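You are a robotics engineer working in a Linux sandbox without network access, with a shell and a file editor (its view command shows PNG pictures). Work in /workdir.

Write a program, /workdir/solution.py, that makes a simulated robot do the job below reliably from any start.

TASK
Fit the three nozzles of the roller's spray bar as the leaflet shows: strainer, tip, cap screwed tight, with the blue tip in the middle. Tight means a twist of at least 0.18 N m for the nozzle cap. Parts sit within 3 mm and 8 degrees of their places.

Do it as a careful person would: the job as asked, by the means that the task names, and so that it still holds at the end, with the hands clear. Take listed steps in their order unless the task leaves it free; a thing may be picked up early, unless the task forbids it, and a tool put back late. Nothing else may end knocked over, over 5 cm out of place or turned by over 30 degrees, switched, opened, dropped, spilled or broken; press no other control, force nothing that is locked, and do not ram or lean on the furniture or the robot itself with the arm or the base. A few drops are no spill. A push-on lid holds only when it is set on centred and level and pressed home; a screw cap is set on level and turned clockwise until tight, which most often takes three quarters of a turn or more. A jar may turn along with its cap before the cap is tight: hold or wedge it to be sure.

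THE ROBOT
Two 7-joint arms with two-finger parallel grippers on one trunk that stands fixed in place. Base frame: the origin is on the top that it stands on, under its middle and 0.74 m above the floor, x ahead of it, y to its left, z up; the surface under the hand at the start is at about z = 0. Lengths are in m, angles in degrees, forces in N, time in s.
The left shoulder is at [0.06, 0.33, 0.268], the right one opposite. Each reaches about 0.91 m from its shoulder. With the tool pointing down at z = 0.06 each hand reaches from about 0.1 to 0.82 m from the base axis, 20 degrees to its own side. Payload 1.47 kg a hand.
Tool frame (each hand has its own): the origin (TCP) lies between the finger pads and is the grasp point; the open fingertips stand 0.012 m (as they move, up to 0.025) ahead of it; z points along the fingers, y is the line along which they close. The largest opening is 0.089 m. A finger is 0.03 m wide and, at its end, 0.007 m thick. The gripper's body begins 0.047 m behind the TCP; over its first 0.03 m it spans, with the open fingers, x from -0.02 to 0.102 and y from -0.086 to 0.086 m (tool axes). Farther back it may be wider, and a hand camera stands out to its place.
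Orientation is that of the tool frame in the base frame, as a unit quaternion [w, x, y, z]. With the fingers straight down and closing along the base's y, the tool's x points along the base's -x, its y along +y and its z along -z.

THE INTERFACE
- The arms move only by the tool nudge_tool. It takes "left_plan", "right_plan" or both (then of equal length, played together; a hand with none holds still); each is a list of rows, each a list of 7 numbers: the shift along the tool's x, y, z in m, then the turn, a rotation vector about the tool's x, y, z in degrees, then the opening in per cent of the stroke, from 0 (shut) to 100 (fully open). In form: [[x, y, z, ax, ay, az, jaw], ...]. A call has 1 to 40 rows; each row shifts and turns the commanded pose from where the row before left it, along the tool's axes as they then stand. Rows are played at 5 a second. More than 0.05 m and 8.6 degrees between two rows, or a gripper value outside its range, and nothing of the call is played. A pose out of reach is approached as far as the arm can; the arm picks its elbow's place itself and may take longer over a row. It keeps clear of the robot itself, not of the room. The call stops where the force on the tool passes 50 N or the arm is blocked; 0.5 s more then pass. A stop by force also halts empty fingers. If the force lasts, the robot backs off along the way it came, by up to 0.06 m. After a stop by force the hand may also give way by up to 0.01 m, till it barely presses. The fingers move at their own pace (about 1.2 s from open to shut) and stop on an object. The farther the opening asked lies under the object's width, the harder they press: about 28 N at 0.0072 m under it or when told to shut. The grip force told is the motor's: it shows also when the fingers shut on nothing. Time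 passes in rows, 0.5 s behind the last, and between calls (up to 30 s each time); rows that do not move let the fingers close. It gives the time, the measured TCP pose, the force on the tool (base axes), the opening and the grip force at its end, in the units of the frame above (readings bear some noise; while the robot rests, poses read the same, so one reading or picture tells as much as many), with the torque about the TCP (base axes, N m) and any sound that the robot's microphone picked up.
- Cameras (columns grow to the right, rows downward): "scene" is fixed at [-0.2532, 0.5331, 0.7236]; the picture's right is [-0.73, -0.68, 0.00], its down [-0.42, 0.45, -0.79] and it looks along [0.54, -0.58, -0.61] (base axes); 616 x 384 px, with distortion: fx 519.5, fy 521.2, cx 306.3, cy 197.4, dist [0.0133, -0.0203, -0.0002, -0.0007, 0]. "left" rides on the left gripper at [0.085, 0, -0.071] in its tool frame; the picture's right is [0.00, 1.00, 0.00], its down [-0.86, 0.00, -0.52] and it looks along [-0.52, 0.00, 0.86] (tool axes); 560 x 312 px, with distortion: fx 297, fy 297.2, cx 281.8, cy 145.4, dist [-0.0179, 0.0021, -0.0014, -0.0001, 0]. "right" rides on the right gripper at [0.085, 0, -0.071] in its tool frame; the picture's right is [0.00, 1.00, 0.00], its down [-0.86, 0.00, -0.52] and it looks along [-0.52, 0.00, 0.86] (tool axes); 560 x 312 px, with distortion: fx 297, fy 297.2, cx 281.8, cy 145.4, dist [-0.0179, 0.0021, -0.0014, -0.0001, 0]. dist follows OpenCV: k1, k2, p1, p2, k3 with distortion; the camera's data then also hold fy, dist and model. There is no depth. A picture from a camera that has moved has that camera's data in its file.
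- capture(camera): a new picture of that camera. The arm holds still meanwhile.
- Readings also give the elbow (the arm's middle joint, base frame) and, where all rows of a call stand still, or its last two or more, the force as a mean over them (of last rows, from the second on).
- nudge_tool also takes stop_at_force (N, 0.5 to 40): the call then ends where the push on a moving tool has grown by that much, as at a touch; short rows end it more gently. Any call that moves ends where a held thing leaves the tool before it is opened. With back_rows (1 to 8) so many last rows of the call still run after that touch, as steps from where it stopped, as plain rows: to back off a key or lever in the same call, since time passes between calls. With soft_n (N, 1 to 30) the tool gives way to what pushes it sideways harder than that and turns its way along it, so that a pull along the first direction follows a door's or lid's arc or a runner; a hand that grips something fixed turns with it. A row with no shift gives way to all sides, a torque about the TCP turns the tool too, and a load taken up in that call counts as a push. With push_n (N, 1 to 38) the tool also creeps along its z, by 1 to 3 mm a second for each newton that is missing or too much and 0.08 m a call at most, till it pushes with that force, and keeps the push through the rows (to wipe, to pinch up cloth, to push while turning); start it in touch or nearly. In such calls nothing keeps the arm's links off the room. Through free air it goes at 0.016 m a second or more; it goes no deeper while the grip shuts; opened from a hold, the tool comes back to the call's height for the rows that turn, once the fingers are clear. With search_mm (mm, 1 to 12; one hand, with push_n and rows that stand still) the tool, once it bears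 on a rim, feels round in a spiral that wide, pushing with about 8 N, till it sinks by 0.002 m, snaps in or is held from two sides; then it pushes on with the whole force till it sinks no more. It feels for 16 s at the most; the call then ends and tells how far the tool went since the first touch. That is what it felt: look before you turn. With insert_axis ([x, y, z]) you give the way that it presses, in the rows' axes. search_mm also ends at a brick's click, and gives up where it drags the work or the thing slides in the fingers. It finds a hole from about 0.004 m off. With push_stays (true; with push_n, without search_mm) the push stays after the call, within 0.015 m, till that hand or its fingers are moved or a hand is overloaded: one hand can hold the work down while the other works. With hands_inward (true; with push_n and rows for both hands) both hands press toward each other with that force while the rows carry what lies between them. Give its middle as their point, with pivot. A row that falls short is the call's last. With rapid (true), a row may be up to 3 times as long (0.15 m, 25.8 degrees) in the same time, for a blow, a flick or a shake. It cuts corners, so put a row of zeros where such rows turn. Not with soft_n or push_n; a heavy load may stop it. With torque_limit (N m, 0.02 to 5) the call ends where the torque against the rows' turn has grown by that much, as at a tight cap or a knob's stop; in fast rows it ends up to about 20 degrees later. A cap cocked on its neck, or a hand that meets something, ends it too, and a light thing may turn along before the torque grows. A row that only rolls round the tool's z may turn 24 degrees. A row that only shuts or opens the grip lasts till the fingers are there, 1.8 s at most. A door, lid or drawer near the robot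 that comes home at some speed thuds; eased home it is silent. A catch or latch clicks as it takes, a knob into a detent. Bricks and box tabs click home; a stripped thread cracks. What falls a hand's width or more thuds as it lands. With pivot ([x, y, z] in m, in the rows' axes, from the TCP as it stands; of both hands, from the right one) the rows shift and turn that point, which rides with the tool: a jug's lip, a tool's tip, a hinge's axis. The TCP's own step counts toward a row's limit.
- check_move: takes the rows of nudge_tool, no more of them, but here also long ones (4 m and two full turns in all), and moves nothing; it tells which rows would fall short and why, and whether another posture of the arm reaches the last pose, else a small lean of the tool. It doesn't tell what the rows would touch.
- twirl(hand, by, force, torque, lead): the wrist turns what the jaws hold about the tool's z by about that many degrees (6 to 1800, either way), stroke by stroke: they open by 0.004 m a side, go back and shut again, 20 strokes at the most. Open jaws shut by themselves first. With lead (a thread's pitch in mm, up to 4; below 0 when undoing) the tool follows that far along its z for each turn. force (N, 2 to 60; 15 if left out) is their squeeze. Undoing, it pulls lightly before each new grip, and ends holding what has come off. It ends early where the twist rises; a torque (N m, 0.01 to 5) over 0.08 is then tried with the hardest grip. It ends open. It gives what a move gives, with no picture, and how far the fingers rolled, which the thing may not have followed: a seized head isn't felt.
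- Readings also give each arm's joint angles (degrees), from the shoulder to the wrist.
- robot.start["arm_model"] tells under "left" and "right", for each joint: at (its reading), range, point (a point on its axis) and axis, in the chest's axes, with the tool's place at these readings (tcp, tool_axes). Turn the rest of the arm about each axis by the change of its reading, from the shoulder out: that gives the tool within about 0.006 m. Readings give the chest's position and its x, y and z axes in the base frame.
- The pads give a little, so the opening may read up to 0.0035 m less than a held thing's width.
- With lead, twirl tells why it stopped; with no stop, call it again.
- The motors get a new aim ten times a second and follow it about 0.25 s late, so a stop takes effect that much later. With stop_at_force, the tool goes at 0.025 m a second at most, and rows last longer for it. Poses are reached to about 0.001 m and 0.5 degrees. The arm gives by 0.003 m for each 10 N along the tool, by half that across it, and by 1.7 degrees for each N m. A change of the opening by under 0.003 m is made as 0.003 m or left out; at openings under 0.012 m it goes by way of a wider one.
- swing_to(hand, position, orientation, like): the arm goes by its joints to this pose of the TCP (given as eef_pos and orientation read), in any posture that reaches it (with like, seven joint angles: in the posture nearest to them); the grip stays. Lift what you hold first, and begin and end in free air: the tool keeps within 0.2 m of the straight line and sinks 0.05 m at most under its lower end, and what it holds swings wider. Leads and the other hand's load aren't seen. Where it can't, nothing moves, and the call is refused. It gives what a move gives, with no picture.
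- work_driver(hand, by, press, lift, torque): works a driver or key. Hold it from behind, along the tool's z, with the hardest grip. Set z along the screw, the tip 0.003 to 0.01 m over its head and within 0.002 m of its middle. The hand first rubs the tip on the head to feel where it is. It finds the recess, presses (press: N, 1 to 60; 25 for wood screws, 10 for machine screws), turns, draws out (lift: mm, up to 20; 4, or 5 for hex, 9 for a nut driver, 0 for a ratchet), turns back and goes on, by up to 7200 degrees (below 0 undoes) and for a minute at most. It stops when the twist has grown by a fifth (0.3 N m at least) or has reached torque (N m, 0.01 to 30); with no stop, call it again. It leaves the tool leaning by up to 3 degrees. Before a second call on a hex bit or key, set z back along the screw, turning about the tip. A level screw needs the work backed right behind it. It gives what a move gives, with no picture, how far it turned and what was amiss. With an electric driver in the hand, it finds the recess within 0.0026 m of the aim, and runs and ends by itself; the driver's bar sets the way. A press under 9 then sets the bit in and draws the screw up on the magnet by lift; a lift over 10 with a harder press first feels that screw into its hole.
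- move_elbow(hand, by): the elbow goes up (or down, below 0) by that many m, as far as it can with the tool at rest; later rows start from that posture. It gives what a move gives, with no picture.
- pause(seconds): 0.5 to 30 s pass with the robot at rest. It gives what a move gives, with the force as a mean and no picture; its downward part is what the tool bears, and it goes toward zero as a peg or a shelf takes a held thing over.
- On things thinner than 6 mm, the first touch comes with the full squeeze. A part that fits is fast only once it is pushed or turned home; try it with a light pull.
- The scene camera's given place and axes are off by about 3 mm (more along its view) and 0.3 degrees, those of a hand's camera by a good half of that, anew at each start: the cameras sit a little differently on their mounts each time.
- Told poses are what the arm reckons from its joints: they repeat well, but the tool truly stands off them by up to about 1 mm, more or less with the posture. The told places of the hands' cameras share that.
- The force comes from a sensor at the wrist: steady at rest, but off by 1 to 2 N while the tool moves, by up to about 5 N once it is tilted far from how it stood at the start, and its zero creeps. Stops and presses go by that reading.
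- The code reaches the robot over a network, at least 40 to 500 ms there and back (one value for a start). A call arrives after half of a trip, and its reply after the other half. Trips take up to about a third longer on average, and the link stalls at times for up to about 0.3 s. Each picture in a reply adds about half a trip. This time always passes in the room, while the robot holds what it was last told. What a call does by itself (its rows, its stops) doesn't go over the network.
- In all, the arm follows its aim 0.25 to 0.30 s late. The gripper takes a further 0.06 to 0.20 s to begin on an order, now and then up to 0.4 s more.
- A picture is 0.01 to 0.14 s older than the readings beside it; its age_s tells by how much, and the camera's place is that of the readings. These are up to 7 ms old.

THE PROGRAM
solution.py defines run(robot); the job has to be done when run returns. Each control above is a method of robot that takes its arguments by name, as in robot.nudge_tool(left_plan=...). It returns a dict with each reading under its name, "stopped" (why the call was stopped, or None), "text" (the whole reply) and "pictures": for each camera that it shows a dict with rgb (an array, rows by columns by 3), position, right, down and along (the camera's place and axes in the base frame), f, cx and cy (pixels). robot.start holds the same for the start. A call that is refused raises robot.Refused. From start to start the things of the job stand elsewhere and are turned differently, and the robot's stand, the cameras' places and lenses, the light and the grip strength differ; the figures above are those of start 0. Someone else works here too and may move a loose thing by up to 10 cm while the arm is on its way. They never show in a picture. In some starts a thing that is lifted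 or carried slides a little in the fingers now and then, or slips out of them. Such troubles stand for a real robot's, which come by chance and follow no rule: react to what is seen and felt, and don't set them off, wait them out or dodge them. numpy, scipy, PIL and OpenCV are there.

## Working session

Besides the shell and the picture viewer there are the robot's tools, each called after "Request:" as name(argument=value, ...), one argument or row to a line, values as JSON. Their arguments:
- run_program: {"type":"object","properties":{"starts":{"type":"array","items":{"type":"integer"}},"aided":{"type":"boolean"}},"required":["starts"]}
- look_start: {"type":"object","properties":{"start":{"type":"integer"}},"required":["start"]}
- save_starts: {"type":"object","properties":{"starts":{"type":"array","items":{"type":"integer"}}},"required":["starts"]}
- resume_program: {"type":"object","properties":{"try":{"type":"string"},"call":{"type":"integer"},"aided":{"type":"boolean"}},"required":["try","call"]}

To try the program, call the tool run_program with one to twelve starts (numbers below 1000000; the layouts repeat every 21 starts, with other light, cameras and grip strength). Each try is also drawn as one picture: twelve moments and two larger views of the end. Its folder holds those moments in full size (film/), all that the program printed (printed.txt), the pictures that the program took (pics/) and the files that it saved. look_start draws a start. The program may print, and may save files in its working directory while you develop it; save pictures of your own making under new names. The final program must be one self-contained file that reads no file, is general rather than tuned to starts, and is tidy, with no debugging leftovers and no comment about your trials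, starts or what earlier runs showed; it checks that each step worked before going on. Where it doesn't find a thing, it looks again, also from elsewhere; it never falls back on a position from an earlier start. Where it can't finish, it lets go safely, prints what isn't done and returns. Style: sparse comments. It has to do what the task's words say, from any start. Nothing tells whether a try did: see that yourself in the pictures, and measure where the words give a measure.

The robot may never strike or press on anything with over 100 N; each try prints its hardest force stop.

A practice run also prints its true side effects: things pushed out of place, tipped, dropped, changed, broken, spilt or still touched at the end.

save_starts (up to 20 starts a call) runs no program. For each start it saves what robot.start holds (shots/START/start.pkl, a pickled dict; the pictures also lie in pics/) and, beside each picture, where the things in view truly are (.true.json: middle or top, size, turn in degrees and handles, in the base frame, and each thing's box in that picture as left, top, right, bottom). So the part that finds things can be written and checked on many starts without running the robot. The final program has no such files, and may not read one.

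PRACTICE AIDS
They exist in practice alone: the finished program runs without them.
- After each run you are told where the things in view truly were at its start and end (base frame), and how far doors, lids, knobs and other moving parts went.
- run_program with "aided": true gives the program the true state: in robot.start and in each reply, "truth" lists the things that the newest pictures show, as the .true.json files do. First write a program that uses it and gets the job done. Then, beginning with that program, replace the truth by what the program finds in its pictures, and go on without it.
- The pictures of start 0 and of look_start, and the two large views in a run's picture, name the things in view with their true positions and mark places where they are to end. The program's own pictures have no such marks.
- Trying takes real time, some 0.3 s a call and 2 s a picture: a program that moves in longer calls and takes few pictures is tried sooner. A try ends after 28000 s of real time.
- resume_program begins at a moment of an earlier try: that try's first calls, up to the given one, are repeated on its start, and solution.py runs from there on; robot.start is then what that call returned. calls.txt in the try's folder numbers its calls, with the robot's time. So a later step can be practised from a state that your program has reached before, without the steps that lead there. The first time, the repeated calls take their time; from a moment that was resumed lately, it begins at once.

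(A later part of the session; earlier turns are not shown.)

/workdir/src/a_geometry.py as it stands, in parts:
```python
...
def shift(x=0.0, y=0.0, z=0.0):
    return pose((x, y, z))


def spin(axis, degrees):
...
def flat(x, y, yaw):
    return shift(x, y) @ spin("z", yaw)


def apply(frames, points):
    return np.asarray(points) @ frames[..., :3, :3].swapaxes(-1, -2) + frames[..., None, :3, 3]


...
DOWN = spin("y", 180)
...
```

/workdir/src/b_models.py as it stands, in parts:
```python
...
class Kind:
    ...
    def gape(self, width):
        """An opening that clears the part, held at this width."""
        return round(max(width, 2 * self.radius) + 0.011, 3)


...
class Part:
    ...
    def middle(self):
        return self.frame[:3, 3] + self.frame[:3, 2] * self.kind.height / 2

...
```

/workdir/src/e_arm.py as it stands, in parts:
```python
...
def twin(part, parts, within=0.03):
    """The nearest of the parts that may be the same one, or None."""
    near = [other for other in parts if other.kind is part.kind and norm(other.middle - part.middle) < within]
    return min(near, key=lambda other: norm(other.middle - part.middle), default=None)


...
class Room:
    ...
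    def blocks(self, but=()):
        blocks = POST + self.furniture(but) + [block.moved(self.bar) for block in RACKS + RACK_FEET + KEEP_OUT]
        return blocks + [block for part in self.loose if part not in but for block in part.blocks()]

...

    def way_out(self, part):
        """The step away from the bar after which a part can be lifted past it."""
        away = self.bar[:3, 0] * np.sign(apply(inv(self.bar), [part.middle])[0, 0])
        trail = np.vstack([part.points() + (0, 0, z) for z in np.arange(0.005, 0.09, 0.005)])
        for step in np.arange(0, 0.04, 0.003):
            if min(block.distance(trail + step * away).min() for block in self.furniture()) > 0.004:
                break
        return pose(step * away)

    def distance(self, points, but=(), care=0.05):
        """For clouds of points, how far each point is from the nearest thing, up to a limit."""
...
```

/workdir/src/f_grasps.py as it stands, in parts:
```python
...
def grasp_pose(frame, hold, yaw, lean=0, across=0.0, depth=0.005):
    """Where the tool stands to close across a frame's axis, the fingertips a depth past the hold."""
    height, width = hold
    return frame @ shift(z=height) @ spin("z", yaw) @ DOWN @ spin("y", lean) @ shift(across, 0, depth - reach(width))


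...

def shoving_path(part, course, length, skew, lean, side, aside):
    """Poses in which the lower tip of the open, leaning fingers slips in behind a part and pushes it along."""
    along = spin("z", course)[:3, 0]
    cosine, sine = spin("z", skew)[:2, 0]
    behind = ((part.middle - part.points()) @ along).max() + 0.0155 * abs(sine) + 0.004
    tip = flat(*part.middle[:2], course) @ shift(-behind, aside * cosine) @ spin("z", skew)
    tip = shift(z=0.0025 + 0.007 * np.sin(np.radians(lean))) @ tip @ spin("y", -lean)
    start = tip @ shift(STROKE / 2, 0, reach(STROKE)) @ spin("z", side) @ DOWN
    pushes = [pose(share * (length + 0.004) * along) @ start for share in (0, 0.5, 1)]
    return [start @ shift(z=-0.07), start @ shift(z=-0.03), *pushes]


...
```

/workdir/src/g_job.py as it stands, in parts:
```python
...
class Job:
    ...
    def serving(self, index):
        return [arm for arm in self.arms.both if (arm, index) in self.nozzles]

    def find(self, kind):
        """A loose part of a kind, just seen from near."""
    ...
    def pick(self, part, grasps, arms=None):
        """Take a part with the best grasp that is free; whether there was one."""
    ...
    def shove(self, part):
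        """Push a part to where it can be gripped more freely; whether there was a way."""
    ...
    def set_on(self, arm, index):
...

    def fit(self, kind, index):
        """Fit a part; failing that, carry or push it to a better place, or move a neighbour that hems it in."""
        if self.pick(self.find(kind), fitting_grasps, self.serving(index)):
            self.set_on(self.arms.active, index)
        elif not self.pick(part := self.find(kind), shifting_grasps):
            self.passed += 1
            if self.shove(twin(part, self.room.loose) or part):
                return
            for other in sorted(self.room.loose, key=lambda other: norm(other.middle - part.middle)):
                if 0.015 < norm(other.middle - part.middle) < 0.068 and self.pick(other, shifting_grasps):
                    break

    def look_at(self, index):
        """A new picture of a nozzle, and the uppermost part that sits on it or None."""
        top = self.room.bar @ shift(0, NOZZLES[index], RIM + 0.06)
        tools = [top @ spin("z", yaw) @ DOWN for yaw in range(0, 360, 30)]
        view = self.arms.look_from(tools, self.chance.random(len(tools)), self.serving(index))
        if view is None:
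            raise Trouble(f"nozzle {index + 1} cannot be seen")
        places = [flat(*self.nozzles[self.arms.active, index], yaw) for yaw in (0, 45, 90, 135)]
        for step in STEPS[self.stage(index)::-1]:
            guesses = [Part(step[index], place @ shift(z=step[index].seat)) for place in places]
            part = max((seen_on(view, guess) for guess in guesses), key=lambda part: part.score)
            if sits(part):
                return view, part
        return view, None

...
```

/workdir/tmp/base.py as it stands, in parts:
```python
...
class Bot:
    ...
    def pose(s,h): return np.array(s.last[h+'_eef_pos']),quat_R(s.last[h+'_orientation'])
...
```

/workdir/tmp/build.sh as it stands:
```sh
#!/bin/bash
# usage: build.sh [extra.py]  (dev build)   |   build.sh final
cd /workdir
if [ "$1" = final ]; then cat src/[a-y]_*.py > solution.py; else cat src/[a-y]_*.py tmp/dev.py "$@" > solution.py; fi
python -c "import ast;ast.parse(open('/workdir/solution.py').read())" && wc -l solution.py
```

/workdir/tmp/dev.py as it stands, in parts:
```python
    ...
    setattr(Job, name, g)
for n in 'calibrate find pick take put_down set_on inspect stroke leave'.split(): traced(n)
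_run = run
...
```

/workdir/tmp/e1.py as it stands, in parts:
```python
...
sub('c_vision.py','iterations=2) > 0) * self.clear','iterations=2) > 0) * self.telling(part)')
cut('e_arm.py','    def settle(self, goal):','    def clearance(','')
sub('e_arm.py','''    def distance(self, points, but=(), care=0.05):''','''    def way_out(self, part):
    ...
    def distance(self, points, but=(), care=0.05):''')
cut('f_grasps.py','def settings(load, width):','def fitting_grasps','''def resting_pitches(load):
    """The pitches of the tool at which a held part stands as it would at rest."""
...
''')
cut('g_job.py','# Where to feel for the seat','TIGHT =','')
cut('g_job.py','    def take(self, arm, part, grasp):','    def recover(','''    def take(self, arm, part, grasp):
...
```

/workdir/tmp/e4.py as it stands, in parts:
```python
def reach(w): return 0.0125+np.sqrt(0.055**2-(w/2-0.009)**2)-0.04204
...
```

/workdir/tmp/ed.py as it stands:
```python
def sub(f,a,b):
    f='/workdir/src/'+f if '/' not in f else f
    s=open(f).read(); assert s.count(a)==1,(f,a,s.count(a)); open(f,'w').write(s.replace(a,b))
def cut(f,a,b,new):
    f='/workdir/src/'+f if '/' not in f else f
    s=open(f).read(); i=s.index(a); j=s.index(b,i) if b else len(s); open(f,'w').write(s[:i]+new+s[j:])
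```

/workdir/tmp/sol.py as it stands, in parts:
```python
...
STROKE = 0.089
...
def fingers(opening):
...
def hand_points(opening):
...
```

```bash
cd /workdir/tmp && sed -n '/pic 27 /,/pic 106 /p' ../runs/053_start20/log.txt | grep -E '^ > (take|put|set)|\+ pic .*strainer|Setback|nudge [0-9]+ 4 ' | cut -c1-125 | awk '{k=$4 substr($5,1,4) substr($6,1,3)} k!=p {print} {p=k}' | head -40
```

```text
     + pic 27 strainer [392.1 175.3   8.7] tilt 82 yaw -150 sc 0.77 | err(tool) [-0.4 -0.2  0. ] tilt 83 yaw 142.0 det 901
     + pic 27 strainer [447.3 235.4   8.7] tilt 82 yaw 41 sc 0.78 | err(tool) [-0.3 -0.5  0.1] tilt 83 yaw -30.0 det 1005
     + pic 28 strainer [391.9 175.2   8.7] tilt 82 yaw -151 sc 0.76 | err(tool) [-0.4 -0.1 -0. ] tilt 83 yaw 142.0 det 899
     + pic 28 strainer [447.1 235.3   8.7] tilt 82 yaw 42 sc 0.78 | err(tool) [-0.4 -0.3  0. ] tilt 83 yaw -30.0 det 1006
   c153 282.7 l nudge 24 4 [461.  263.   52.6] yaw 60.0 q [ -4   4   5 157 141  38 -76] w 88.6 F [-0.4  0.8 -1. ] Mz -0.07  
   c154 285.1 l nudge 27 4 [460.5 243.2  52.7] yaw 60.0 q [ -1   4   7 157 146  37 -78] w 88.6 F [-0.8  0.5 -0.3] Mz -0.06 st
     + pic 29 strainer [448.9 232.4   8.7] tilt 82 yaw 36 sc 0.87 | err(tool) [-0.6  0.1 -0. ] tilt 83 yaw 81.0 det 993
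     + pic 29 strainer [391.7 175.1   8.7] tilt 82 yaw -152 sc 0.77 | err(tool) [-0.3  0.3  0.2] tilt 83 yaw 142.0 det 1162
     + pic 30 strainer [448.8 232.4   8.7] tilt 82 yaw 35 sc 0.87 | err(tool) [-0.6  0.2 -0. ] tilt 83 yaw 81.0 det 995
     + pic 30 strainer [391.7 175.1   8.7] tilt 82 yaw -152 sc 0.77 | err(tool) [-0.3  0.3  0.2] tilt 83 yaw 142.0 det 1163
   c165 320.0 l nudge 24 4 [430.9 178.7  52.3] yaw 29.7 q [  0   6   6 155 112  44 -68] w 88.6 F [ 0.   0.2 -0.9] Mz -0.01  
   c166 321.8 l nudge 6 4 [416.6 171.1  51.4] yaw 29.9 q [  1   5   6 157 114  44 -70] w 88.6 F [ 0.   0.4 -1. ] Mz -0.02  
     + pic 31 strainer [382.6 169.2   8.7] tilt 82 yaw -145 sc 0.78 | err(tool) [-0.5  0.1 -0.2] tilt 84 yaw 153.0 det 899
     + pic 31 strainer [449.4 232.7   8.7] tilt 82 yaw 37 sc 0.77 | err(tool) [-0.4 -0.8 -0. ] tilt 83 yaw 81.0 det 1007
     + pic 32 strainer [383.  169.4   8.7] tilt 82 yaw -145 sc 0.77 | err(tool) [-0.4 -0.2 -0.1] tilt 84 yaw 153.0 det 898
     + pic 32 strainer [449.8 232.7   8.7] tilt 82 yaw 38 sc 0.77 | err(tool) [-0.3 -1.   0.2] tilt 83 yaw 81.0 det 1009
     + pic 33 strainer [382.5 169.1   8.7] tilt 82 yaw -146 sc 0.77 | err(tool) [-0.3  0.5  0.2] tilt 84 yaw 153.0 det 1164
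     + pic 34 strainer [449.6 232.8   8.7] tilt 82 yaw 37 sc 0.76 | err(tool) [-0.4 -1.   0. ] tilt 83 yaw 81.0 det 1006
     + pic 35 strainer [382.8 169.4   8.7] tilt 82 yaw -145 sc 0.77 | err(tool) [-0.5 -0.2 -0.2] tilt 84 yaw 153.0 det 898
     + pic 35 strainer [449.6 232.8   8.7] tilt 82 yaw 37 sc 0.76 | err(tool) [-0.4 -1.   0. ] tilt 83 yaw 81.0 det 1006
     + pic 36 strainer [382.8 169.4   8.7] tilt 82 yaw -145 sc 0.77 | err(tool) [-0.5 -0.2 -0.2] tilt 84 yaw 153.0 det 898
     + pic 36 strainer [449.6 232.8   8.7] tilt 82 yaw 37 sc 0.76 | err(tool) [-0.4 -1.   0. ] tilt 83 yaw 81.0 det 1006
     + pic 37 strainer [383.  169.    8.7] tilt 82 yaw -147 sc 0.77 | err(tool) [-0.2  0.   0.3] tilt 84 yaw 153.0 det 1162
     + pic 38 strainer [449.7 232.8   8.7] tilt 82 yaw 37 sc 0.77 | err(tool) [-0.3 -1.   0.1] tilt 83 yaw 81.0 det 1010
     + pic 39 strainer [383.1 169.3   8.7] tilt 82 yaw -145 sc 0.77 | err(tool) [-0.4 -0.3  0. ] tilt 84 yaw 153.0 det 896
     + pic 39 strainer [449.9 232.7   8.7] tilt 82 yaw 38 sc 0.76 | err(tool) [-0.2 -1.1  0.3] tilt 83 yaw 81.0 det 1006
     + pic 40 strainer [383.1 169.3   8.7] tilt 82 yaw -145 sc 0.77 | err(tool) [-0.4 -0.3  0. ] tilt 84 yaw 153.0 det 896
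     + pic 40 strainer [449.9 232.7   8.7] tilt 82 yaw 38 sc 0.76 | err(tool) [-0.2 -1.1  0.3] tilt 83 yaw 81.0 det 1006
     + pic 41 strainer [382.6 168.9   8.7] tilt 82 yaw -147 sc 0.78 | err(tool) [-0.1  0.4  0.3] tilt 84 yaw 153.0 det 1161
     + pic 42 strainer [382.9 169.3   8.7] tilt 82 yaw -145 sc 0.78 | err(tool) [-0.4 -0.1 -0.1] tilt 84 yaw 153.0 det 896
     + pic 42 strainer [449.7 232.7   8.7] tilt 82 yaw 37 sc 0.77 | err(tool) [-0.3 -1.   0.2] tilt 83 yaw 81.0 det 1007
     + pic 43 strainer [382.9 169.3   8.7] tilt 82 yaw -145 sc 0.77 | err(tool) [-0.4 -0.1 -0. ] tilt 84 yaw 153.0 det 896
     + pic 43 strainer [449.7 232.7   8.7] tilt 82 yaw 37 sc 0.77 | err(tool) [-0.3 -1.   0.1] tilt 83 yaw 81.0 det 1007
     + pic 44 strainer [382.7 168.6   8.7] tilt 82 yaw -146 sc 0.78 | err(tool) [-0.1  0.3  0.5] tilt 84 yaw 153.0 det 727
     + pic 45 strainer [382.9 169.5   8.7] tilt 82 yaw -145 sc 0.78 | err(tool) [-0.5 -0.3 -0.2] tilt 84 yaw 153.0 det 837
     + pic 45 strainer [449.7 232.6   8.7] tilt 82 yaw 39 sc 0.81 | err(tool) [-0.3 -0.9  0.2] tilt 83 yaw 81.0 det 981
     + pic 46 strainer [382.8 169.3   8.7] tilt 82 yaw -145 sc 0.77 | err(tool) [-0.5 -0.1 -0.1] tilt 84 yaw 153.0 det 899
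     + pic 46 strainer [449.5 232.7   8.7] tilt 82 yaw 37 sc 0.76 | err(tool) [-0.3 -0.8  0.1] tilt 83 yaw 81.0 det 1009
     + pic 47 strainer [382.5 168.7   8.7] tilt 82 yaw -147 sc 0.77 | err(tool) [0.  0.5 0.5] tilt 84 yaw 153.0 det 1163
     + pic 48 strainer [448.7 232.2   8.7] tilt 82 yaw 37 sc 0.85 | err(tool) [-0.4  0.3  0. ] tilt 83 yaw 81.0 det 961
```

```bash
cd /workdir/tmp && sed -n '/pic 402 /,/pic 470 /p' ../runs/053_start2/log.txt | grep -E '^ > (take|put|set)|\+ pic .*strainer|Setback|nudge [0-9]+ 4 ' | cut -c1-190 | sed 's/ q \[.*\] w / w /; s/| err.*//' | head -60
```

```text
     + pic 404 strainer [321.2 -42.4   8.7] tilt 82 yaw -173 sc 0.79 
     + pic 405 strainer [313.5 -57.2   8.7] tilt 82 yaw 74 sc 0.81 
     + pic 412 strainer [315.2 -56.5   8.7] tilt 82 yaw 75 sc 0.75 
     + pic 413 strainer [316.4 -57.    8.7] tilt 82 yaw 73 sc 0.72 
 > take left cap 
   c2244 4434.5 l nudge 3 4 [274.4 -30.6  37.1] yaw -13.3 w 32.8 F [ 0.4 -0.3 -0.5] Mz -0.03  
 > put_down left 
     + pic 416 strainer [313.8 -56.6   8.7] tilt 82 yaw 75 sc 0.83 
     + pic 417 strainer [313.7 -56.4   8.7] tilt 82 yaw 76 sc 0.83 
   c2262 4494.1 l nudge 24 4 [336.4 -18.8  48.3] yaw -90.0 w 88.8 F [ 1.  -0.5 -0.1] Mz 0.04  
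   c2263 4497.6 l nudge 14 4 [335.2 -60.1  47.9] yaw -90.1 w 88.8 F [ 0.6 -0.8 -0.8] Mz 0.05  
     + pic 418 strainer [323.4 -87.    8.7] tilt 82 yaw 114 sc 0.83 
     + pic 419 strainer [323.3 -87.2   8.7] tilt 82 yaw 114 sc 0.86 
   c2281 4558.2 r nudge 24 4 [318.  -69.8  51.4] yaw 74.9 w 88.8 F [-0.2  0.5  1.2] Mz 0.0  
   c2282 4562.6 r nudge 18 4 [ 353.9 -108.1   52.7] yaw 74.9 w 88.8 F [-0.4  0.6  1.4] Mz 0.0  
     + pic 420 strainer [349.6 -95.7   8.7] tilt 82 yaw 96 sc 0.89 
     + pic 421 strainer [349.6 -95.4   8.7] tilt 82 yaw 96 sc 0.88 
     + pic 427 strainer [349.7 -95.1   8.7] tilt 82 yaw 96 sc 0.85 
     + pic 429 strainer [348.1 -94.9   8.7] tilt 82 yaw 97 sc 0.88 
     + pic 435 strainer [349.4 -94.9   8.7] tilt 82 yaw 94 sc 0.86 
     + pic 436 strainer [349.4 -95.6   8.7] tilt 82 yaw 96 sc 0.88 
   c2380 4763.3 l nudge 24 4 [336.5 -92.4  51.9] yaw 105.0 w 88.8 F [ 0.2 -0.4 -0.7] Mz 0.03  
   c2381 4765.1 l nudge 6 4 [352.5 -95.5  51.1] yaw 105.0 w 88.8 F [ 0.4 -0.7 -0.3] Mz 0.06  
     + pic 437 strainer [349.4 -95.4   8.7] tilt 82 yaw 96 sc 0.90 
     + pic 438 strainer [349.3 -95.5   8.7] tilt 82 yaw 96 sc 0.88 
   c2405 4831.3 l nudge 24 4 [ 346.3 -110.4   52.4] yaw -75.2 w 88.8 F [ 0.5 -0.2 -0.1] Mz 0.02  
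   c2406 4833.1 l nudge 6 4 [357.4 -98.   51.3] yaw -75.3 w 88.8 F [ 0.3 -0.5 -0.3] Mz 0.04  
     + pic 439 strainer [349.6 -95.1   8.7] tilt 82 yaw 96 sc 0.88 
     + pic 440 strainer [348.5 -95.3   8.7] tilt 82 yaw 96 sc 0.91 
   c2421 4885.3 l nudge 24 4 [ 350.1 -107.5   48.7] yaw -90.0 w 88.8 F [ 0.2 -0.4 -0.5] Mz 0.02  
   c2422 4887.1 l nudge 6 4 [364.5 -98.7  47.5] yaw -90.0 w 88.8 F [ 0.5 -0.4 -0.2] Mz 0.02  
     + pic 441 strainer [349.6 -95.1   8.7] tilt 82 yaw 94 sc 0.88 
     + pic 442 strainer [349.4 -95.1   8.7] tilt 82 yaw 94 sc 0.87 
   c2446 4952.6 l nudge 24 4 [346.9 -99.7  47.7] yaw -90.0 w 88.8 F [ 0.4 -0.6 -0.1] Mz 0.04  
   c2447 4954.5 l nudge 6 4 [361.7 -92.8  48.6] yaw -89.8 w 88.8 F [ 0.6 -0.7 -0.2] Mz 0.05  
     + pic 443 strainer [349.5 -94.7   8.7] tilt 82 yaw 94 sc 0.88 
     + pic 444 strainer [348.6 -94.8   8.7] tilt 82 yaw 93 sc 0.91 
   c2461 5002.0 l nudge 24 4 [ 350.1 -107.3   48.8] yaw -89.9 w 88.8 F [ 0.1 -1.   0. ] Mz 0.08  
   c2462 5003.8 l nudge 6 4 [364.1 -98.5  47.6] yaw -89.9 w 88.8 F [ 0.2 -0.5 -0.6] Mz 0.02  
     + pic 445 strainer [349.2 -94.9   8.7] tilt 82 yaw 94 sc 0.88 
     + pic 451 strainer [350.3 -94.7   8.7] tilt 82 yaw 95 sc 0.88 
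     + pic 453 strainer [348.3 -94.9   8.7] tilt 82 yaw 95 sc 0.88 
     + pic 459 strainer [349.4 -95.1   8.7] tilt 82 yaw 94 sc 0.83 
     + pic 460 strainer [349.5 -94.8   8.7] tilt 82 yaw 94 sc 0.87 
   c2556 5211.9 l nudge 24 4 [337.3 -91.   51.6] yaw -75.0 w 88.8 F [ 0.  -0.5  0. ] Mz 0.02  
   c2557 5213.9 l nudge 6 4 [353.1 -96.1  51.2] yaw -75.0 w 88.8 F [ 0.4 -0.8 -0.1] Mz 0.07  
     + pic 461 strainer [349.5 -95.1   8.7] tilt 82 yaw 94 sc 0.89 
     + pic 467 strainer [349.4 -94.6   8.7] tilt 82 yaw 97 sc 0.87 
     + pic 468 strainer [349.1 -95.    8.7] tilt 82 yaw 94 sc 0.88 
   c2613 5337.0 l nudge 24 4 [337.5 -91.4  52.2] yaw -75.4 w 88.8 F [ 0.7 -0.9 -0.2] Mz 0.1  
   c2614 5339.6 l nudge 6 4 [351.8 -95.8  50.9] yaw -74.9 w 88.8 F [ 0.3 -0.9 -0.2] Mz 0.08  
```

```bash
cd /workdir/tmp && python - <<'E'
from ed import *
cut('f_grasps.py','def shoving_path(',None,'''def behind(part, course, skew, lean, side, aside):
    """Where the tool stands to push a part on a course with the lower tip of its open, leaning fingers."""
    tip = shift(0, aside * np.cos(np.radians(skew)), 0.0025 + 0.007 * np.sin(np.radians(lean)))
    tip = flat(*part.middle[:2], course) @ tip @ spin("z", skew) @ spin("y", -lean)
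    tool = tip @ shift(STROKE / 2, 0, reach(STROKE)) @ spin("z", side) @ DOWN
    steps = np.outer(np.arange(0, 0.05, 0.002), -spin("z", course)[:3, 0])
    points = hand_points(STROKE)
    points = apply(tool, points[points[:, 2] > -0.02]) + steps[:, None]
    clear = np.min([block.distance(points) for block in part.blocks()], axis=(0, 2)) > 0.002
    return pose(steps[clear.argmax()]) @ tool


def shoves(part, room):
    """Paths that push a part to where a hand has more room, with their costs."""
    furniture, things = room.furniture(), room.blocks([part])
    column = np.array([(*part.middle[:2], z) for z in (0.02, 0.04, 0.06, 0.08)])
    probes = np.array([grasp_pose(shift(*part.middle[:2]), (0.009, 0.02), yaw, lean)
                       for yaw, lean in product(range(0, 360, 30), (-15, 0, 15))])
    ways = list(product(range(-90, 91, 30), (20, 35, 45, 54), (-90, 90), (0, -0.009, 0.009)))

    def free(tools, opening):
        return room.distance(apply(tools, hand_points(opening)), [part], 0.004).min(1) > 0.003

    def freedom(step):
        space = np.min([block.distance(column + step) for block in furniture], axis=0).clip(None, 0.04).mean()
        return 100 * space + 4 * np.sqrt(free(pose(step) @ probes, part.kind.gape(0)).mean())

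    before = freedom(np.zeros(3))
    for course in range(0, 360, 15):
        along = spin("z", course)[:3, 0]
        starts = np.array([behind(part, course, *way) for way in ways])
        for length in (0.012, 0.024, 0.036, 0.048, 0.06, 0.075):
            if min(block.distance(part.points() + length * along).min() for block in things) < 0:
                break
            gain, push = freedom(length * along) - before, (length + 0.004) * along
            for index in np.flatnonzero(gain > 0.2 and free(pose(push) @ starts, STROKE)):
                (skew, _, _, aside), start = ways[index], starts[index]
                path = [start @ shift(z=-0.07), start @ shift(z=-0.03), start, pose(push / 2) @ start, pose(push) @ start]
                yield path, abs(skew) / 120 + 30 * abs(aside) + 5 * length - gain
''')
cut('g_job.py','    def fit(self, kind, index):','    def look_at(','''    def fit(self, kind, index):
        """Fit a part; failing that, carry or push it to a better place, or move a neighbour that hems it in."""
        part = self.find(kind)
        if self.pick(part, fitting_grasps, self.serving(index)):
            self.set_on(self.arms.active, index)
        elif not self.pick(part := self.room.latest(part), shifting_grasps):
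            self.passed += 1
            if self.shove(part := self.room.latest(part)):
                return
            for other in sorted(self.room.loose, key=lambda other: norm(other.middle - part.middle)):
                if 0.015 < norm(other.middle - part.middle) < 0.068 and self.pick(other, shifting_grasps):
                    break

''')
sub('e_arm.py','''    def way_out(self, part):''','''    def latest(self, part):
        return twin(part, self.loose, 0.12) or part

    def way_out(self, part):''')
E
awk 'length>120 {print FILENAME": "FNR": "length}' ../src/*.py; (time OMP_NUM_THREADS=1 python t41.py 0 40) 2>&1 | tail -22
```

```text
../src/f_grasps.py: 131: 122
stuck 7 19 red tip [(25, -82)] 9 6
stuck 14 3 cap [(-13, 61), (35, 61)] 11 19
stuck 18 18 red tip [(-20, -125), (-20, -137)] 521 22
stuck 19 12 red tip [(-20, -132), (-20, -144)] 286 16
stuck 20 18 strainer [(-3, -113), (22, -139)] 3 15
stuck 23 0 cap [(13, -111), (23, -105)] 876 30
stuck 29 19 strainer [(1, 6), (9, 14), (18, 23)] 41 30
stuck 30 2 strainer [(-6, -122), (-3, -134), (8, -137)] 163 26
stuck 32 18 strainer [(7, -37), (31, -37)] 0 14
stuck 33 18 red tip [(37, -74)] 0 4
stuck 35 2 red tip [(39, 134)] 36 6
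stuck 37 3 cap [(15, -129)] 36 8
stuck 40 11 cap [(17, 133)] 446 12
stuck 45 19 red tip [(24, 94)] 3 6
stuck 47 2 cap [(23, -10)] 256 13
stuck 54 6 strainer [(2, -126), (12, -132)] 365 20
stuck 61 8 red tip [(15, 63), (27, 63)] 820 26
stuck 64 10 cap [(2, -130), (14, -127)] 7 24

real	5m51.699s
user	11m7.801s
sys	0m9.482s
```

```bash
cd /workdir/tmp && python - <<'E'
from ed import *
sub('f_grasps.py','''                (skew, _, _, aside), start = ways[index], starts[index]
                path = [start @ shift(z=-0.07), start @ shift(z=-0.03), start, pose(push / 2) @ start, pose(push) @ start]
                yield path, abs(skew) / 120 + 30 * abs(aside) + 5 * length - gain
''','''                (skew, _, _, aside), start = ways[index], starts[index]
                path = [start @ shift(z=z) for z in (-0.07, -0.03, 0)] + [pose(push / 2) @ start, pose(push) @ start]
                yield path, abs(skew) / 120 + 30 * abs(aside) + 5 * length - gain
''')
E
awk 'length>120 {print FILENAME": "FNR": "length}' ../src/*.py; sed -i "s/for n in 'calibrate find pick take put_down/for n in 'calibrate find pick take shove put_down/" dev.py; sed -i "/^traced('shove')/d" x_drop2.py x_under.py; ./build.sh; rm -rf src_v6; cp -r ../src src_v6; diff -r ../src src_v5 | grep -c '^[<>]'
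```

```text
1699 solution.py
122
```

Request:
run_program(
  starts=[230,231,232,233,234,235,236,237,238,239],
)

```text
start 230: the program ran to its end; ended at 1276 s after 573 calls; force stops 0; side effects: none; picture: runs/054_start230/film.png
truly, at the start (base frame, m): nozzle strainer middle [0.573, 0.423, 0.016], turned -143.0 degrees; red spray tip middle [0.162, -0.01, 0.011], turned 28.0 degrees; nozzle strainer middle [0.326, 0.14, 0.016], turned -3.0 degrees; blue spray tip middle [0.347, 0.042, 0.011], turned 87.0 degrees; nozzle strainer middle [0.598, 0.207, 0.016], turned -68.0 degrees; nozzle cap middle [0.285, 0.184, 0.009], turned -71.0 degrees; nozzle cap middle [0.32, 0.251, 0.009], turned 174.0 degrees; nozzle cap middle [0.041, 0.102, 0.009], turned 152.0 degrees; spray bar leaflet middle [0.57, -0.019, 0.133], turned -134.0 degrees
truly, at the end (base frame, m): red spray tip middle [0.456, 0.201, 0.1], turned 165.0 degrees; nozzle strainer middle [0.374, 0.12, 0.079], turned -1.0 degrees; blue spray tip middle [0.375, 0.12, 0.099], turned 76.0 degrees; red spray tip middle [0.294, 0.039, 0.1], turned -31.0 degrees; nozzle cap middle [0.375, 0.12, 0.092], turned -98.0 degrees; nozzle cap middle [0.293, 0.039, 0.092], turned 168.0 degrees; nozzle cap middle [0.456, 0.202, 0.092], turned 169.0 degrees; spray bar leaflet middle [0.57, -0.019, 0.133], turned -134.0 degrees
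Setback: the red tip slid in the fingers. @31
All three nozzles are fitted and tight. @80

start 231: the program ran to its end; ended at 1140 s after 476 calls; force stops 0; side effects: none; picture: runs/054_start231/film.png
truly, at the start (base frame, m): nozzle strainer middle [0.256, 0.1, 0.016], turned -150.0 degrees; red spray tip middle [0.071, -0.175, 0.011], turned -18.0 degrees; nozzle strainer middle [0.222, -0.09, 0.016], turned -124.0 degrees; blue spray tip middle [0.231, 0.029, 0.011], turned 2.0 degrees; nozzle strainer middle [0.099, 0.126, 0.016], turned -104.0 degrees; red spray tip middle [0.378, -0.307, 0.011], turned -60.0 degrees; nozzle cap middle [0.383, 0.049, 0.009], turned -75.0 degrees; nozzle cap middle [0.289, -0.014, 0.009], turned 100.0 degrees; nozzle cap middle [0.158, -0.086, 0.009], turned 57.0 degrees; spray bar leaflet middle [0.551, 0.055, 0.133], turned -93.0 degrees
truly, at the end (base frame, m): red spray tip middle [0.33, -0.115, 0.1], turned 14.0 degrees; blue spray tip middle [0.33, 0.0, 0.1], turned 18.0 degrees; red spray tip middle [0.33, 0.115, 0.1], turned -57.0 degrees; nozzle cap middle [0.33, -0.115, 0.092], turned -81.0 degrees; nozzle cap middle [0.33, 0.0, 0.092], turned 109.0 degrees; nozzle cap middle [0.33, 0.115, 0.092], turned 127.0 degrees; spray bar leaflet middle [0.551, 0.055, 0.133], turned -93.0 degrees
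All three nozzles are fitted and tight. @76

start 232: the program ran to its end; ended at 1119 s after 525 calls; force stops 0; side effects: none; picture: runs/054_start232/film.png
truly, at the start (base frame, m): nozzle strainer middle [0.175, 0.009, 0.016], turned 90.0 degrees; red spray tip middle [0.588, -0.273, 0.011], turned 123.0 degrees; nozzle strainer middle [0.061, 0.136, 0.016], turned 164.0 degrees; blue spray tip middle [0.449, -0.399, 0.01], turned 112.0 degrees; nozzle strainer middle [0.331, -0.31, 0.016], turned -161.0 degrees; red spray tip middle [0.448, -0.527, 0.011], turned 134.0 degrees; nozzle cap middle [0.364, -0.233, 0.009], turned 89.0 degrees; nozzle cap middle [0.256, -0.224, 0.009], turned -159.0 degrees; nozzle cap middle [0.11, -0.235, 0.009], turned 166.0 degrees; spray bar leaflet middle [0.583, 0.001, 0.133], turned -65.0 degrees
truly, at the end (base frame, m): red spray tip middle [0.456, -0.202, 0.1], turned 135.0 degrees; blue spray tip middle [0.374, -0.12, 0.1], turned -79.0 degrees; red spray tip middle [0.294, -0.038, 0.1], turned -152.0 degrees; nozzle cap middle [0.375, -0.12, 0.092], turned 111.0 degrees; nozzle cap middle [0.456, -0.201, 0.092], turned -116.0 degrees; nozzle cap middle [0.293, -0.039, 0.092], turned -73.0 degrees; spray bar leaflet middle [0.583, 0.001, 0.133], turned -65.0 degrees
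All three nozzles are fitted and tight. @77

start 233: the program ran to its end; ended at 1146 s after 551 calls; force stops 0; side effects: none; picture: runs/054_start233/film.png
truly, at the start (base frame, m): nozzle strainer middle [0.227, 0.101, 0.02], turned -30.0 degrees; red spray tip middle [0.152, -0.278, 0.011], turned 63.0 degrees; nozzle strainer middle [0.14, 0.026, 0.016], turned -42.0 degrees; blue spray tip middle [0.298, -0.318, 0.011], turned -78.0 degrees; nozzle strainer middle [0.168, -0.124, 0.016], turned -150.0 degrees; red spray tip middle [0.267, -0.407, 0.011], turned 50.0 degrees; nozzle cap middle [0.303, 0.2, 0.009], turned -89.0 degrees; nozzle cap middle [0.281, -0.032, 0.009], turned -44.0 degrees; nozzle cap middle [0.253, -0.155, 0.009], turned -74.0 degrees; spray bar leaflet middle [0.525, -0.116, 0.133], turned -80.0 degrees
truly, at the end (base frame, m): red spray tip middle [0.33, -0.165, 0.1], turned 150.0 degrees; nozzle strainer middle [0.33, 0.065, 0.08], turned -27.0 degrees; blue spray tip middle [0.33, -0.05, 0.1], turned -64.0 degrees; red spray tip middle [0.33, 0.065, 0.1], turned 19.0 degrees; nozzle cap middle [0.33, 0.065, 0.092], turned -113.0 degrees; nozzle cap middle [0.33, -0.165, 0.092], turned -39.0 degrees; nozzle cap middle [0.33, -0.05, 0.092], turned -53.0 degrees; spray bar leaflet middle [0.525, -0.116, 0.133], turned -80.0 degrees
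Setback: the left hand did not get to its place: it fell short. @30
Setback: the right hand did not get to its place: it fell short. @32
All three nozzles are fitted and tight. @87

start 234: the program ran to its end; ended at 1275 s after 583 calls; force stops 0; side effects: none; picture: runs/054_start234/film.png
truly, at the start (base frame, m): nozzle strainer middle [0.163, 0.222, 0.016], turned 174.0 degrees; red spray tip middle [0.292, -0.196, 0.011], turned -119.0 degrees; nozzle strainer middle [0.278, 0.123, 0.016], turned -173.0 degrees; blue spray tip middle [0.274, -0.055, 0.011], turned 57.0 degrees; nozzle strainer middle [0.166, -0.068, 0.016], turned 91.0 degrees; red spray tip middle [0.332, -0.424, 0.011], turned 173.0 degrees; nozzle cap middle [0.239, 0.295, 0.009], turned -30.0 degrees; nozzle cap middle [0.104, 0.155, 0.009], turned -54.0 degrees; nozzle cap middle [0.215, -0.156, 0.009], turned -168.0 degrees; spray bar leaflet middle [0.5, -0.002, 0.133], turned -103.0 degrees; hose clips box middle [0.665, 0.37, 0.045], turned -84.0 degrees
truly, at the end (base frame, m): red spray tip middle [0.33, -0.215, 0.1], turned -118.0 degrees; blue spray tip middle [0.33, -0.1, 0.1], turned -16.0 degrees; red spray tip middle [0.331, 0.015, 0.1], turned -173.0 degrees; nozzle cap middle [0.33, 0.015, 0.092], turned -144.0 degrees; nozzle cap middle [0.33, -0.1, 0.092], turned -132.0 degrees; nozzle cap middle [0.33, -0.215, 0.092], turned -143.0 degrees; spray bar leaflet middle [0.5, -0.002, 0.133], turned -103.0 degrees
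Setback: the blue tip was not gripped as meant. @37
All three nozzles are fitted and tight. @86

start 235: the program ran to its end; ended at 1195 s after 572 calls; force stops 0; side effects: none; picture: runs/054_start235/film.png
truly, at the start (base frame, m): nozzle strainer middle [0.124, 0.158, 0.016], turned 27.0 degrees; red spray tip middle [0.153, -0.176, 0.011], turned 11.0 degrees; nozzle strainer middle [0.18, 0.094, 0.016], turned 144.0 degrees; blue spray tip middle [0.101, -0.152, 0.011], turned 103.0 degrees; nozzle strainer middle [0.301, 0.234, 0.016], turned -144.0 degrees; red spray tip middle [0.154, -0.38, 0.011], turned 166.0 degrees; nozzle cap middle [0.099, -0.063, 0.009], turned 79.0 degrees; nozzle cap middle [0.223, 0.019, 0.009], turned -40.0 degrees; nozzle cap middle [0.286, -0.105, 0.009], turned -104.0 degrees; hose clips box middle [0.665, 0.42, 0.045], turned -84.0 degrees; spray bar leaflet middle [0.573, 0.049, 0.133], turned -76.0 degrees
truly, at the end (base frame, m): red spray tip middle [0.33, -0.165, 0.1], turned 23.0 degrees; blue spray tip middle [0.33, -0.05, 0.1], turned 151.0 degrees; red spray tip middle [0.33, 0.065, 0.1], turned -120.0 degrees; nozzle cap middle [0.33, 0.065, 0.092], turned 94.0 degrees; nozzle cap middle [0.33, -0.165, 0.092], turned -72.0 degrees; nozzle cap middle [0.33, -0.05, 0.092], turned -84.0 degrees; spray bar leaflet middle [0.573, 0.049, 0.133], turned -76.0 degrees
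Setback: the cap was not gripped as meant. @58
All three nozzles are fitted and tight. @85

start 236: the program ran to its end; ended at 1039 s after 518 calls; force stops 0; side effects: none; picture: runs/054_start236/film.png
truly, at the start (base frame, m): nozzle strainer middle [0.352, 0.228, 0.016], turned 164.0 degrees; red spray tip middle [0.203, -0.155, 0.011], turned 139.0 degrees; nozzle strainer middle [0.267, -0.093, 0.016], turned -51.0 degrees; blue spray tip middle [0.181, -0.04, 0.011], turned -101.0 degrees; nozzle strainer middle [0.272, 0.011, 0.016], turned 142.0 degrees; red spray tip middle [0.351, -0.484, 0.011], turned 127.0 degrees; nozzle cap middle [0.107, 0.021, 0.009], turned 3.0 degrees; nozzle cap middle [0.075, 0.102, 0.009], turned 35.0 degrees; nozzle cap middle [0.147, -0.167, 0.009], turned 80.0 degrees; spray bar leaflet middle [0.539, -0.104, 0.133], turned -97.0 degrees
truly, at the end (base frame, m): red spray tip middle [0.33, -0.215, 0.1], turned 169.0 degrees; blue spray tip middle [0.33, -0.101, 0.099], turned -133.0 degrees; red spray tip middle [0.33, 0.015, 0.1], turned -171.0 degrees; nozzle cap middle [0.33, -0.215, 0.092], turned -36.0 degrees; nozzle cap middle [0.33, 0.015, 0.092], turned 34.0 degrees; nozzle cap middle [0.33, -0.1, 0.092], turned 101.0 degrees; spray bar leaflet middle [0.539, -0.104, 0.133], turned -97.0 degrees
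All three nozzles are fitted and tight. @76

start 237: the program ran to its end; ended at 1344 s after 624 calls; force stops 0; side effects: none; picture: runs/054_start237/film.png
truly, at the start (base frame, m): nozzle strainer middle [0.284, -0.309, 0.016], turned 130.0 degrees; red spray tip middle [0.366, -0.469, 0.011], turned 136.0 degrees; nozzle strainer middle [0.1, -0.231, 0.016], turned -163.0 degrees; blue spray tip middle [0.368, -0.336, 0.011], turned 65.0 degrees; nozzle strainer middle [0.323, -0.415, 0.016], turned 86.0 degrees; red spray tip middle [0.504, -0.304, 0.011], turned -55.0 degrees; nozzle cap middle [0.206, -0.292, 0.009], turned -52.0 degrees; nozzle cap middle [0.323, -0.16, 0.009], turned -98.0 degrees; nozzle cap middle [0.493, -0.548, 0.009], turned 50.0 degrees; spray bar leaflet middle [0.624, -0.051, 0.133], turned -29.0 degrees
truly, at the end (base frame, m): red spray tip middle [0.364, -0.109, 0.1], turned 150.0 degrees; blue spray tip middle [0.445, -0.191, 0.1], turned 148.0 degrees; red spray tip middle [0.527, -0.272, 0.1], turned -56.0 degrees; nozzle cap middle [0.364, -0.11, 0.092], turned -130.0 degrees; nozzle cap middle [0.527, -0.272, 0.092], turned -100.0 degrees; nozzle cap middle [0.446, -0.191, 0.092], turned 110.0 degrees; spray bar leaflet middle [0.624, -0.051, 0.133], turned -29.0 degrees
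Setback: the blue tip was not gripped as meant. @35
All three nozzles are fitted and tight. @89

start 238: the program ran to its end; ended at 1163 s after 578 calls; force stops 0; side effects: none; picture: runs/054_start238/film.png
truly, at the start (base frame, m): nozzle strainer middle [0.095, 0.075, 0.016], turned 152.0 degrees; red spray tip middle [0.205, -0.069, 0.011], turned 129.0 degrees; nozzle strainer middle [0.177, 0.158, 0.016], turned -54.0 degrees; blue spray tip middle [0.137, -0.07, 0.011], turned -124.0 degrees; nozzle strainer middle [0.358, 0.333, 0.016], turned -166.0 degrees; nozzle cap middle [0.392, 0.279, 0.009], turned -153.0 degrees; nozzle cap middle [0.172, 0.007, 0.009], turned 156.0 degrees; nozzle cap middle [0.222, -0.126, 0.009], turned 93.0 degrees; spray bar leaflet middle [0.463, 0.007, 0.133], turned -98.0 degrees; hose clips box middle [0.665, 0.42, 0.045], turned -84.0 degrees
truly, at the end (base frame, m): nozzle strainer middle [0.33, -0.165, 0.08], turned -104.0 degrees; red spray tip middle [0.33, -0.165, 0.1], turned 114.0 degrees; nozzle strainer middle [0.33, -0.05, 0.08], turned -99.0 degrees; blue spray tip middle [0.33, -0.05, 0.1], turned -94.0 degrees; nozzle strainer middle [0.33, 0.064, 0.08], turned 122.0 degrees; red spray tip middle [0.331, 0.065, 0.1], turned -84.0 degrees; nozzle cap middle [0.33, 0.065, 0.092], turned 156.0 degrees; nozzle cap middle [0.33, -0.165, 0.092], turned 113.0 degrees; nozzle cap middle [0.33, -0.05, 0.092], turned 78.0 degrees; spray bar leaflet middle [0.463, 0.007, 0.133], turned -98.0 degrees
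Setback: the strainer was not gripped as meant. @20
All three nozzles are fitted and tight. @86

start 239: the program ran to its end; ended at 1142 s after 571 calls; force stops 0; side effects: none; picture: runs/054_start239/film.png
truly, at the start (base frame, m): nozzle strainer middle [0.175, 0.195, 0.016], turned 111.0 degrees; red spray tip middle [0.215, -0.135, 0.015], turned -90.0 degrees; nozzle strainer middle [0.278, 0.31, 0.016], turned 26.0 degrees; blue spray tip middle [0.252, -0.051, 0.009], turned -100.0 degrees; nozzle strainer middle [0.294, 0.165, 0.016], turned -169.0 degrees; red spray tip middle [0.159, -0.216, 0.011], turned 27.0 degrees; nozzle cap middle [0.145, -0.027, 0.009], turned 104.0 degrees; nozzle cap middle [0.291, 0.374, 0.009], turned -95.0 degrees; nozzle cap middle [0.313, -0.157, 0.009], turned -153.0 degrees; spray bar leaflet middle [0.545, 0.115, 0.133], turned -97.0 degrees
truly, at the end (base frame, m): red spray tip middle [0.33, -0.015, 0.1], turned -57.0 degrees; blue spray tip middle [0.33, 0.1, 0.099], turned 141.0 degrees; red spray tip middle [0.33, 0.215, 0.1], turned 158.0 degrees; nozzle cap middle [0.33, 0.215, 0.092], turned 131.0 degrees; nozzle cap middle [0.33, -0.015, 0.092], turned -107.0 degrees; nozzle cap middle [0.33, 0.1, 0.092], turned -173.0 degrees; spray bar leaflet middle [0.545, 0.115, 0.133], turned -97.0 degrees
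All three nozzles are fitted and tight. @88
```

```bash
cd /workdir; ls; cat tmp/build.sh; wc -l src/*.py; diff -r src tmp/src_v6 && echo same
```

```text
pics
runs
shots
solution.py
src
start0
tmp
#!/bin/bash
# usage: build.sh [extra.py]  (dev build)   |   build.sh final
cd /workdir
if [ "$1" = final ]; then cat src/[a-y]_*.py > solution.py; else cat src/[a-y]_*.py tmp/dev.py "$@" > solution.py; fi
python -c "import ast;ast.parse(open('/workdir/solution.py').read())" && wc -l solution.py
  105 src/a_geometry.py
  130 src/b_models.py
  287 src/c_vision.py
  108 src/d_kinematics.py
  338 src/e_arm.py
  132 src/f_grasps.py
  519 src/g_job.py
 1619 total
same
```

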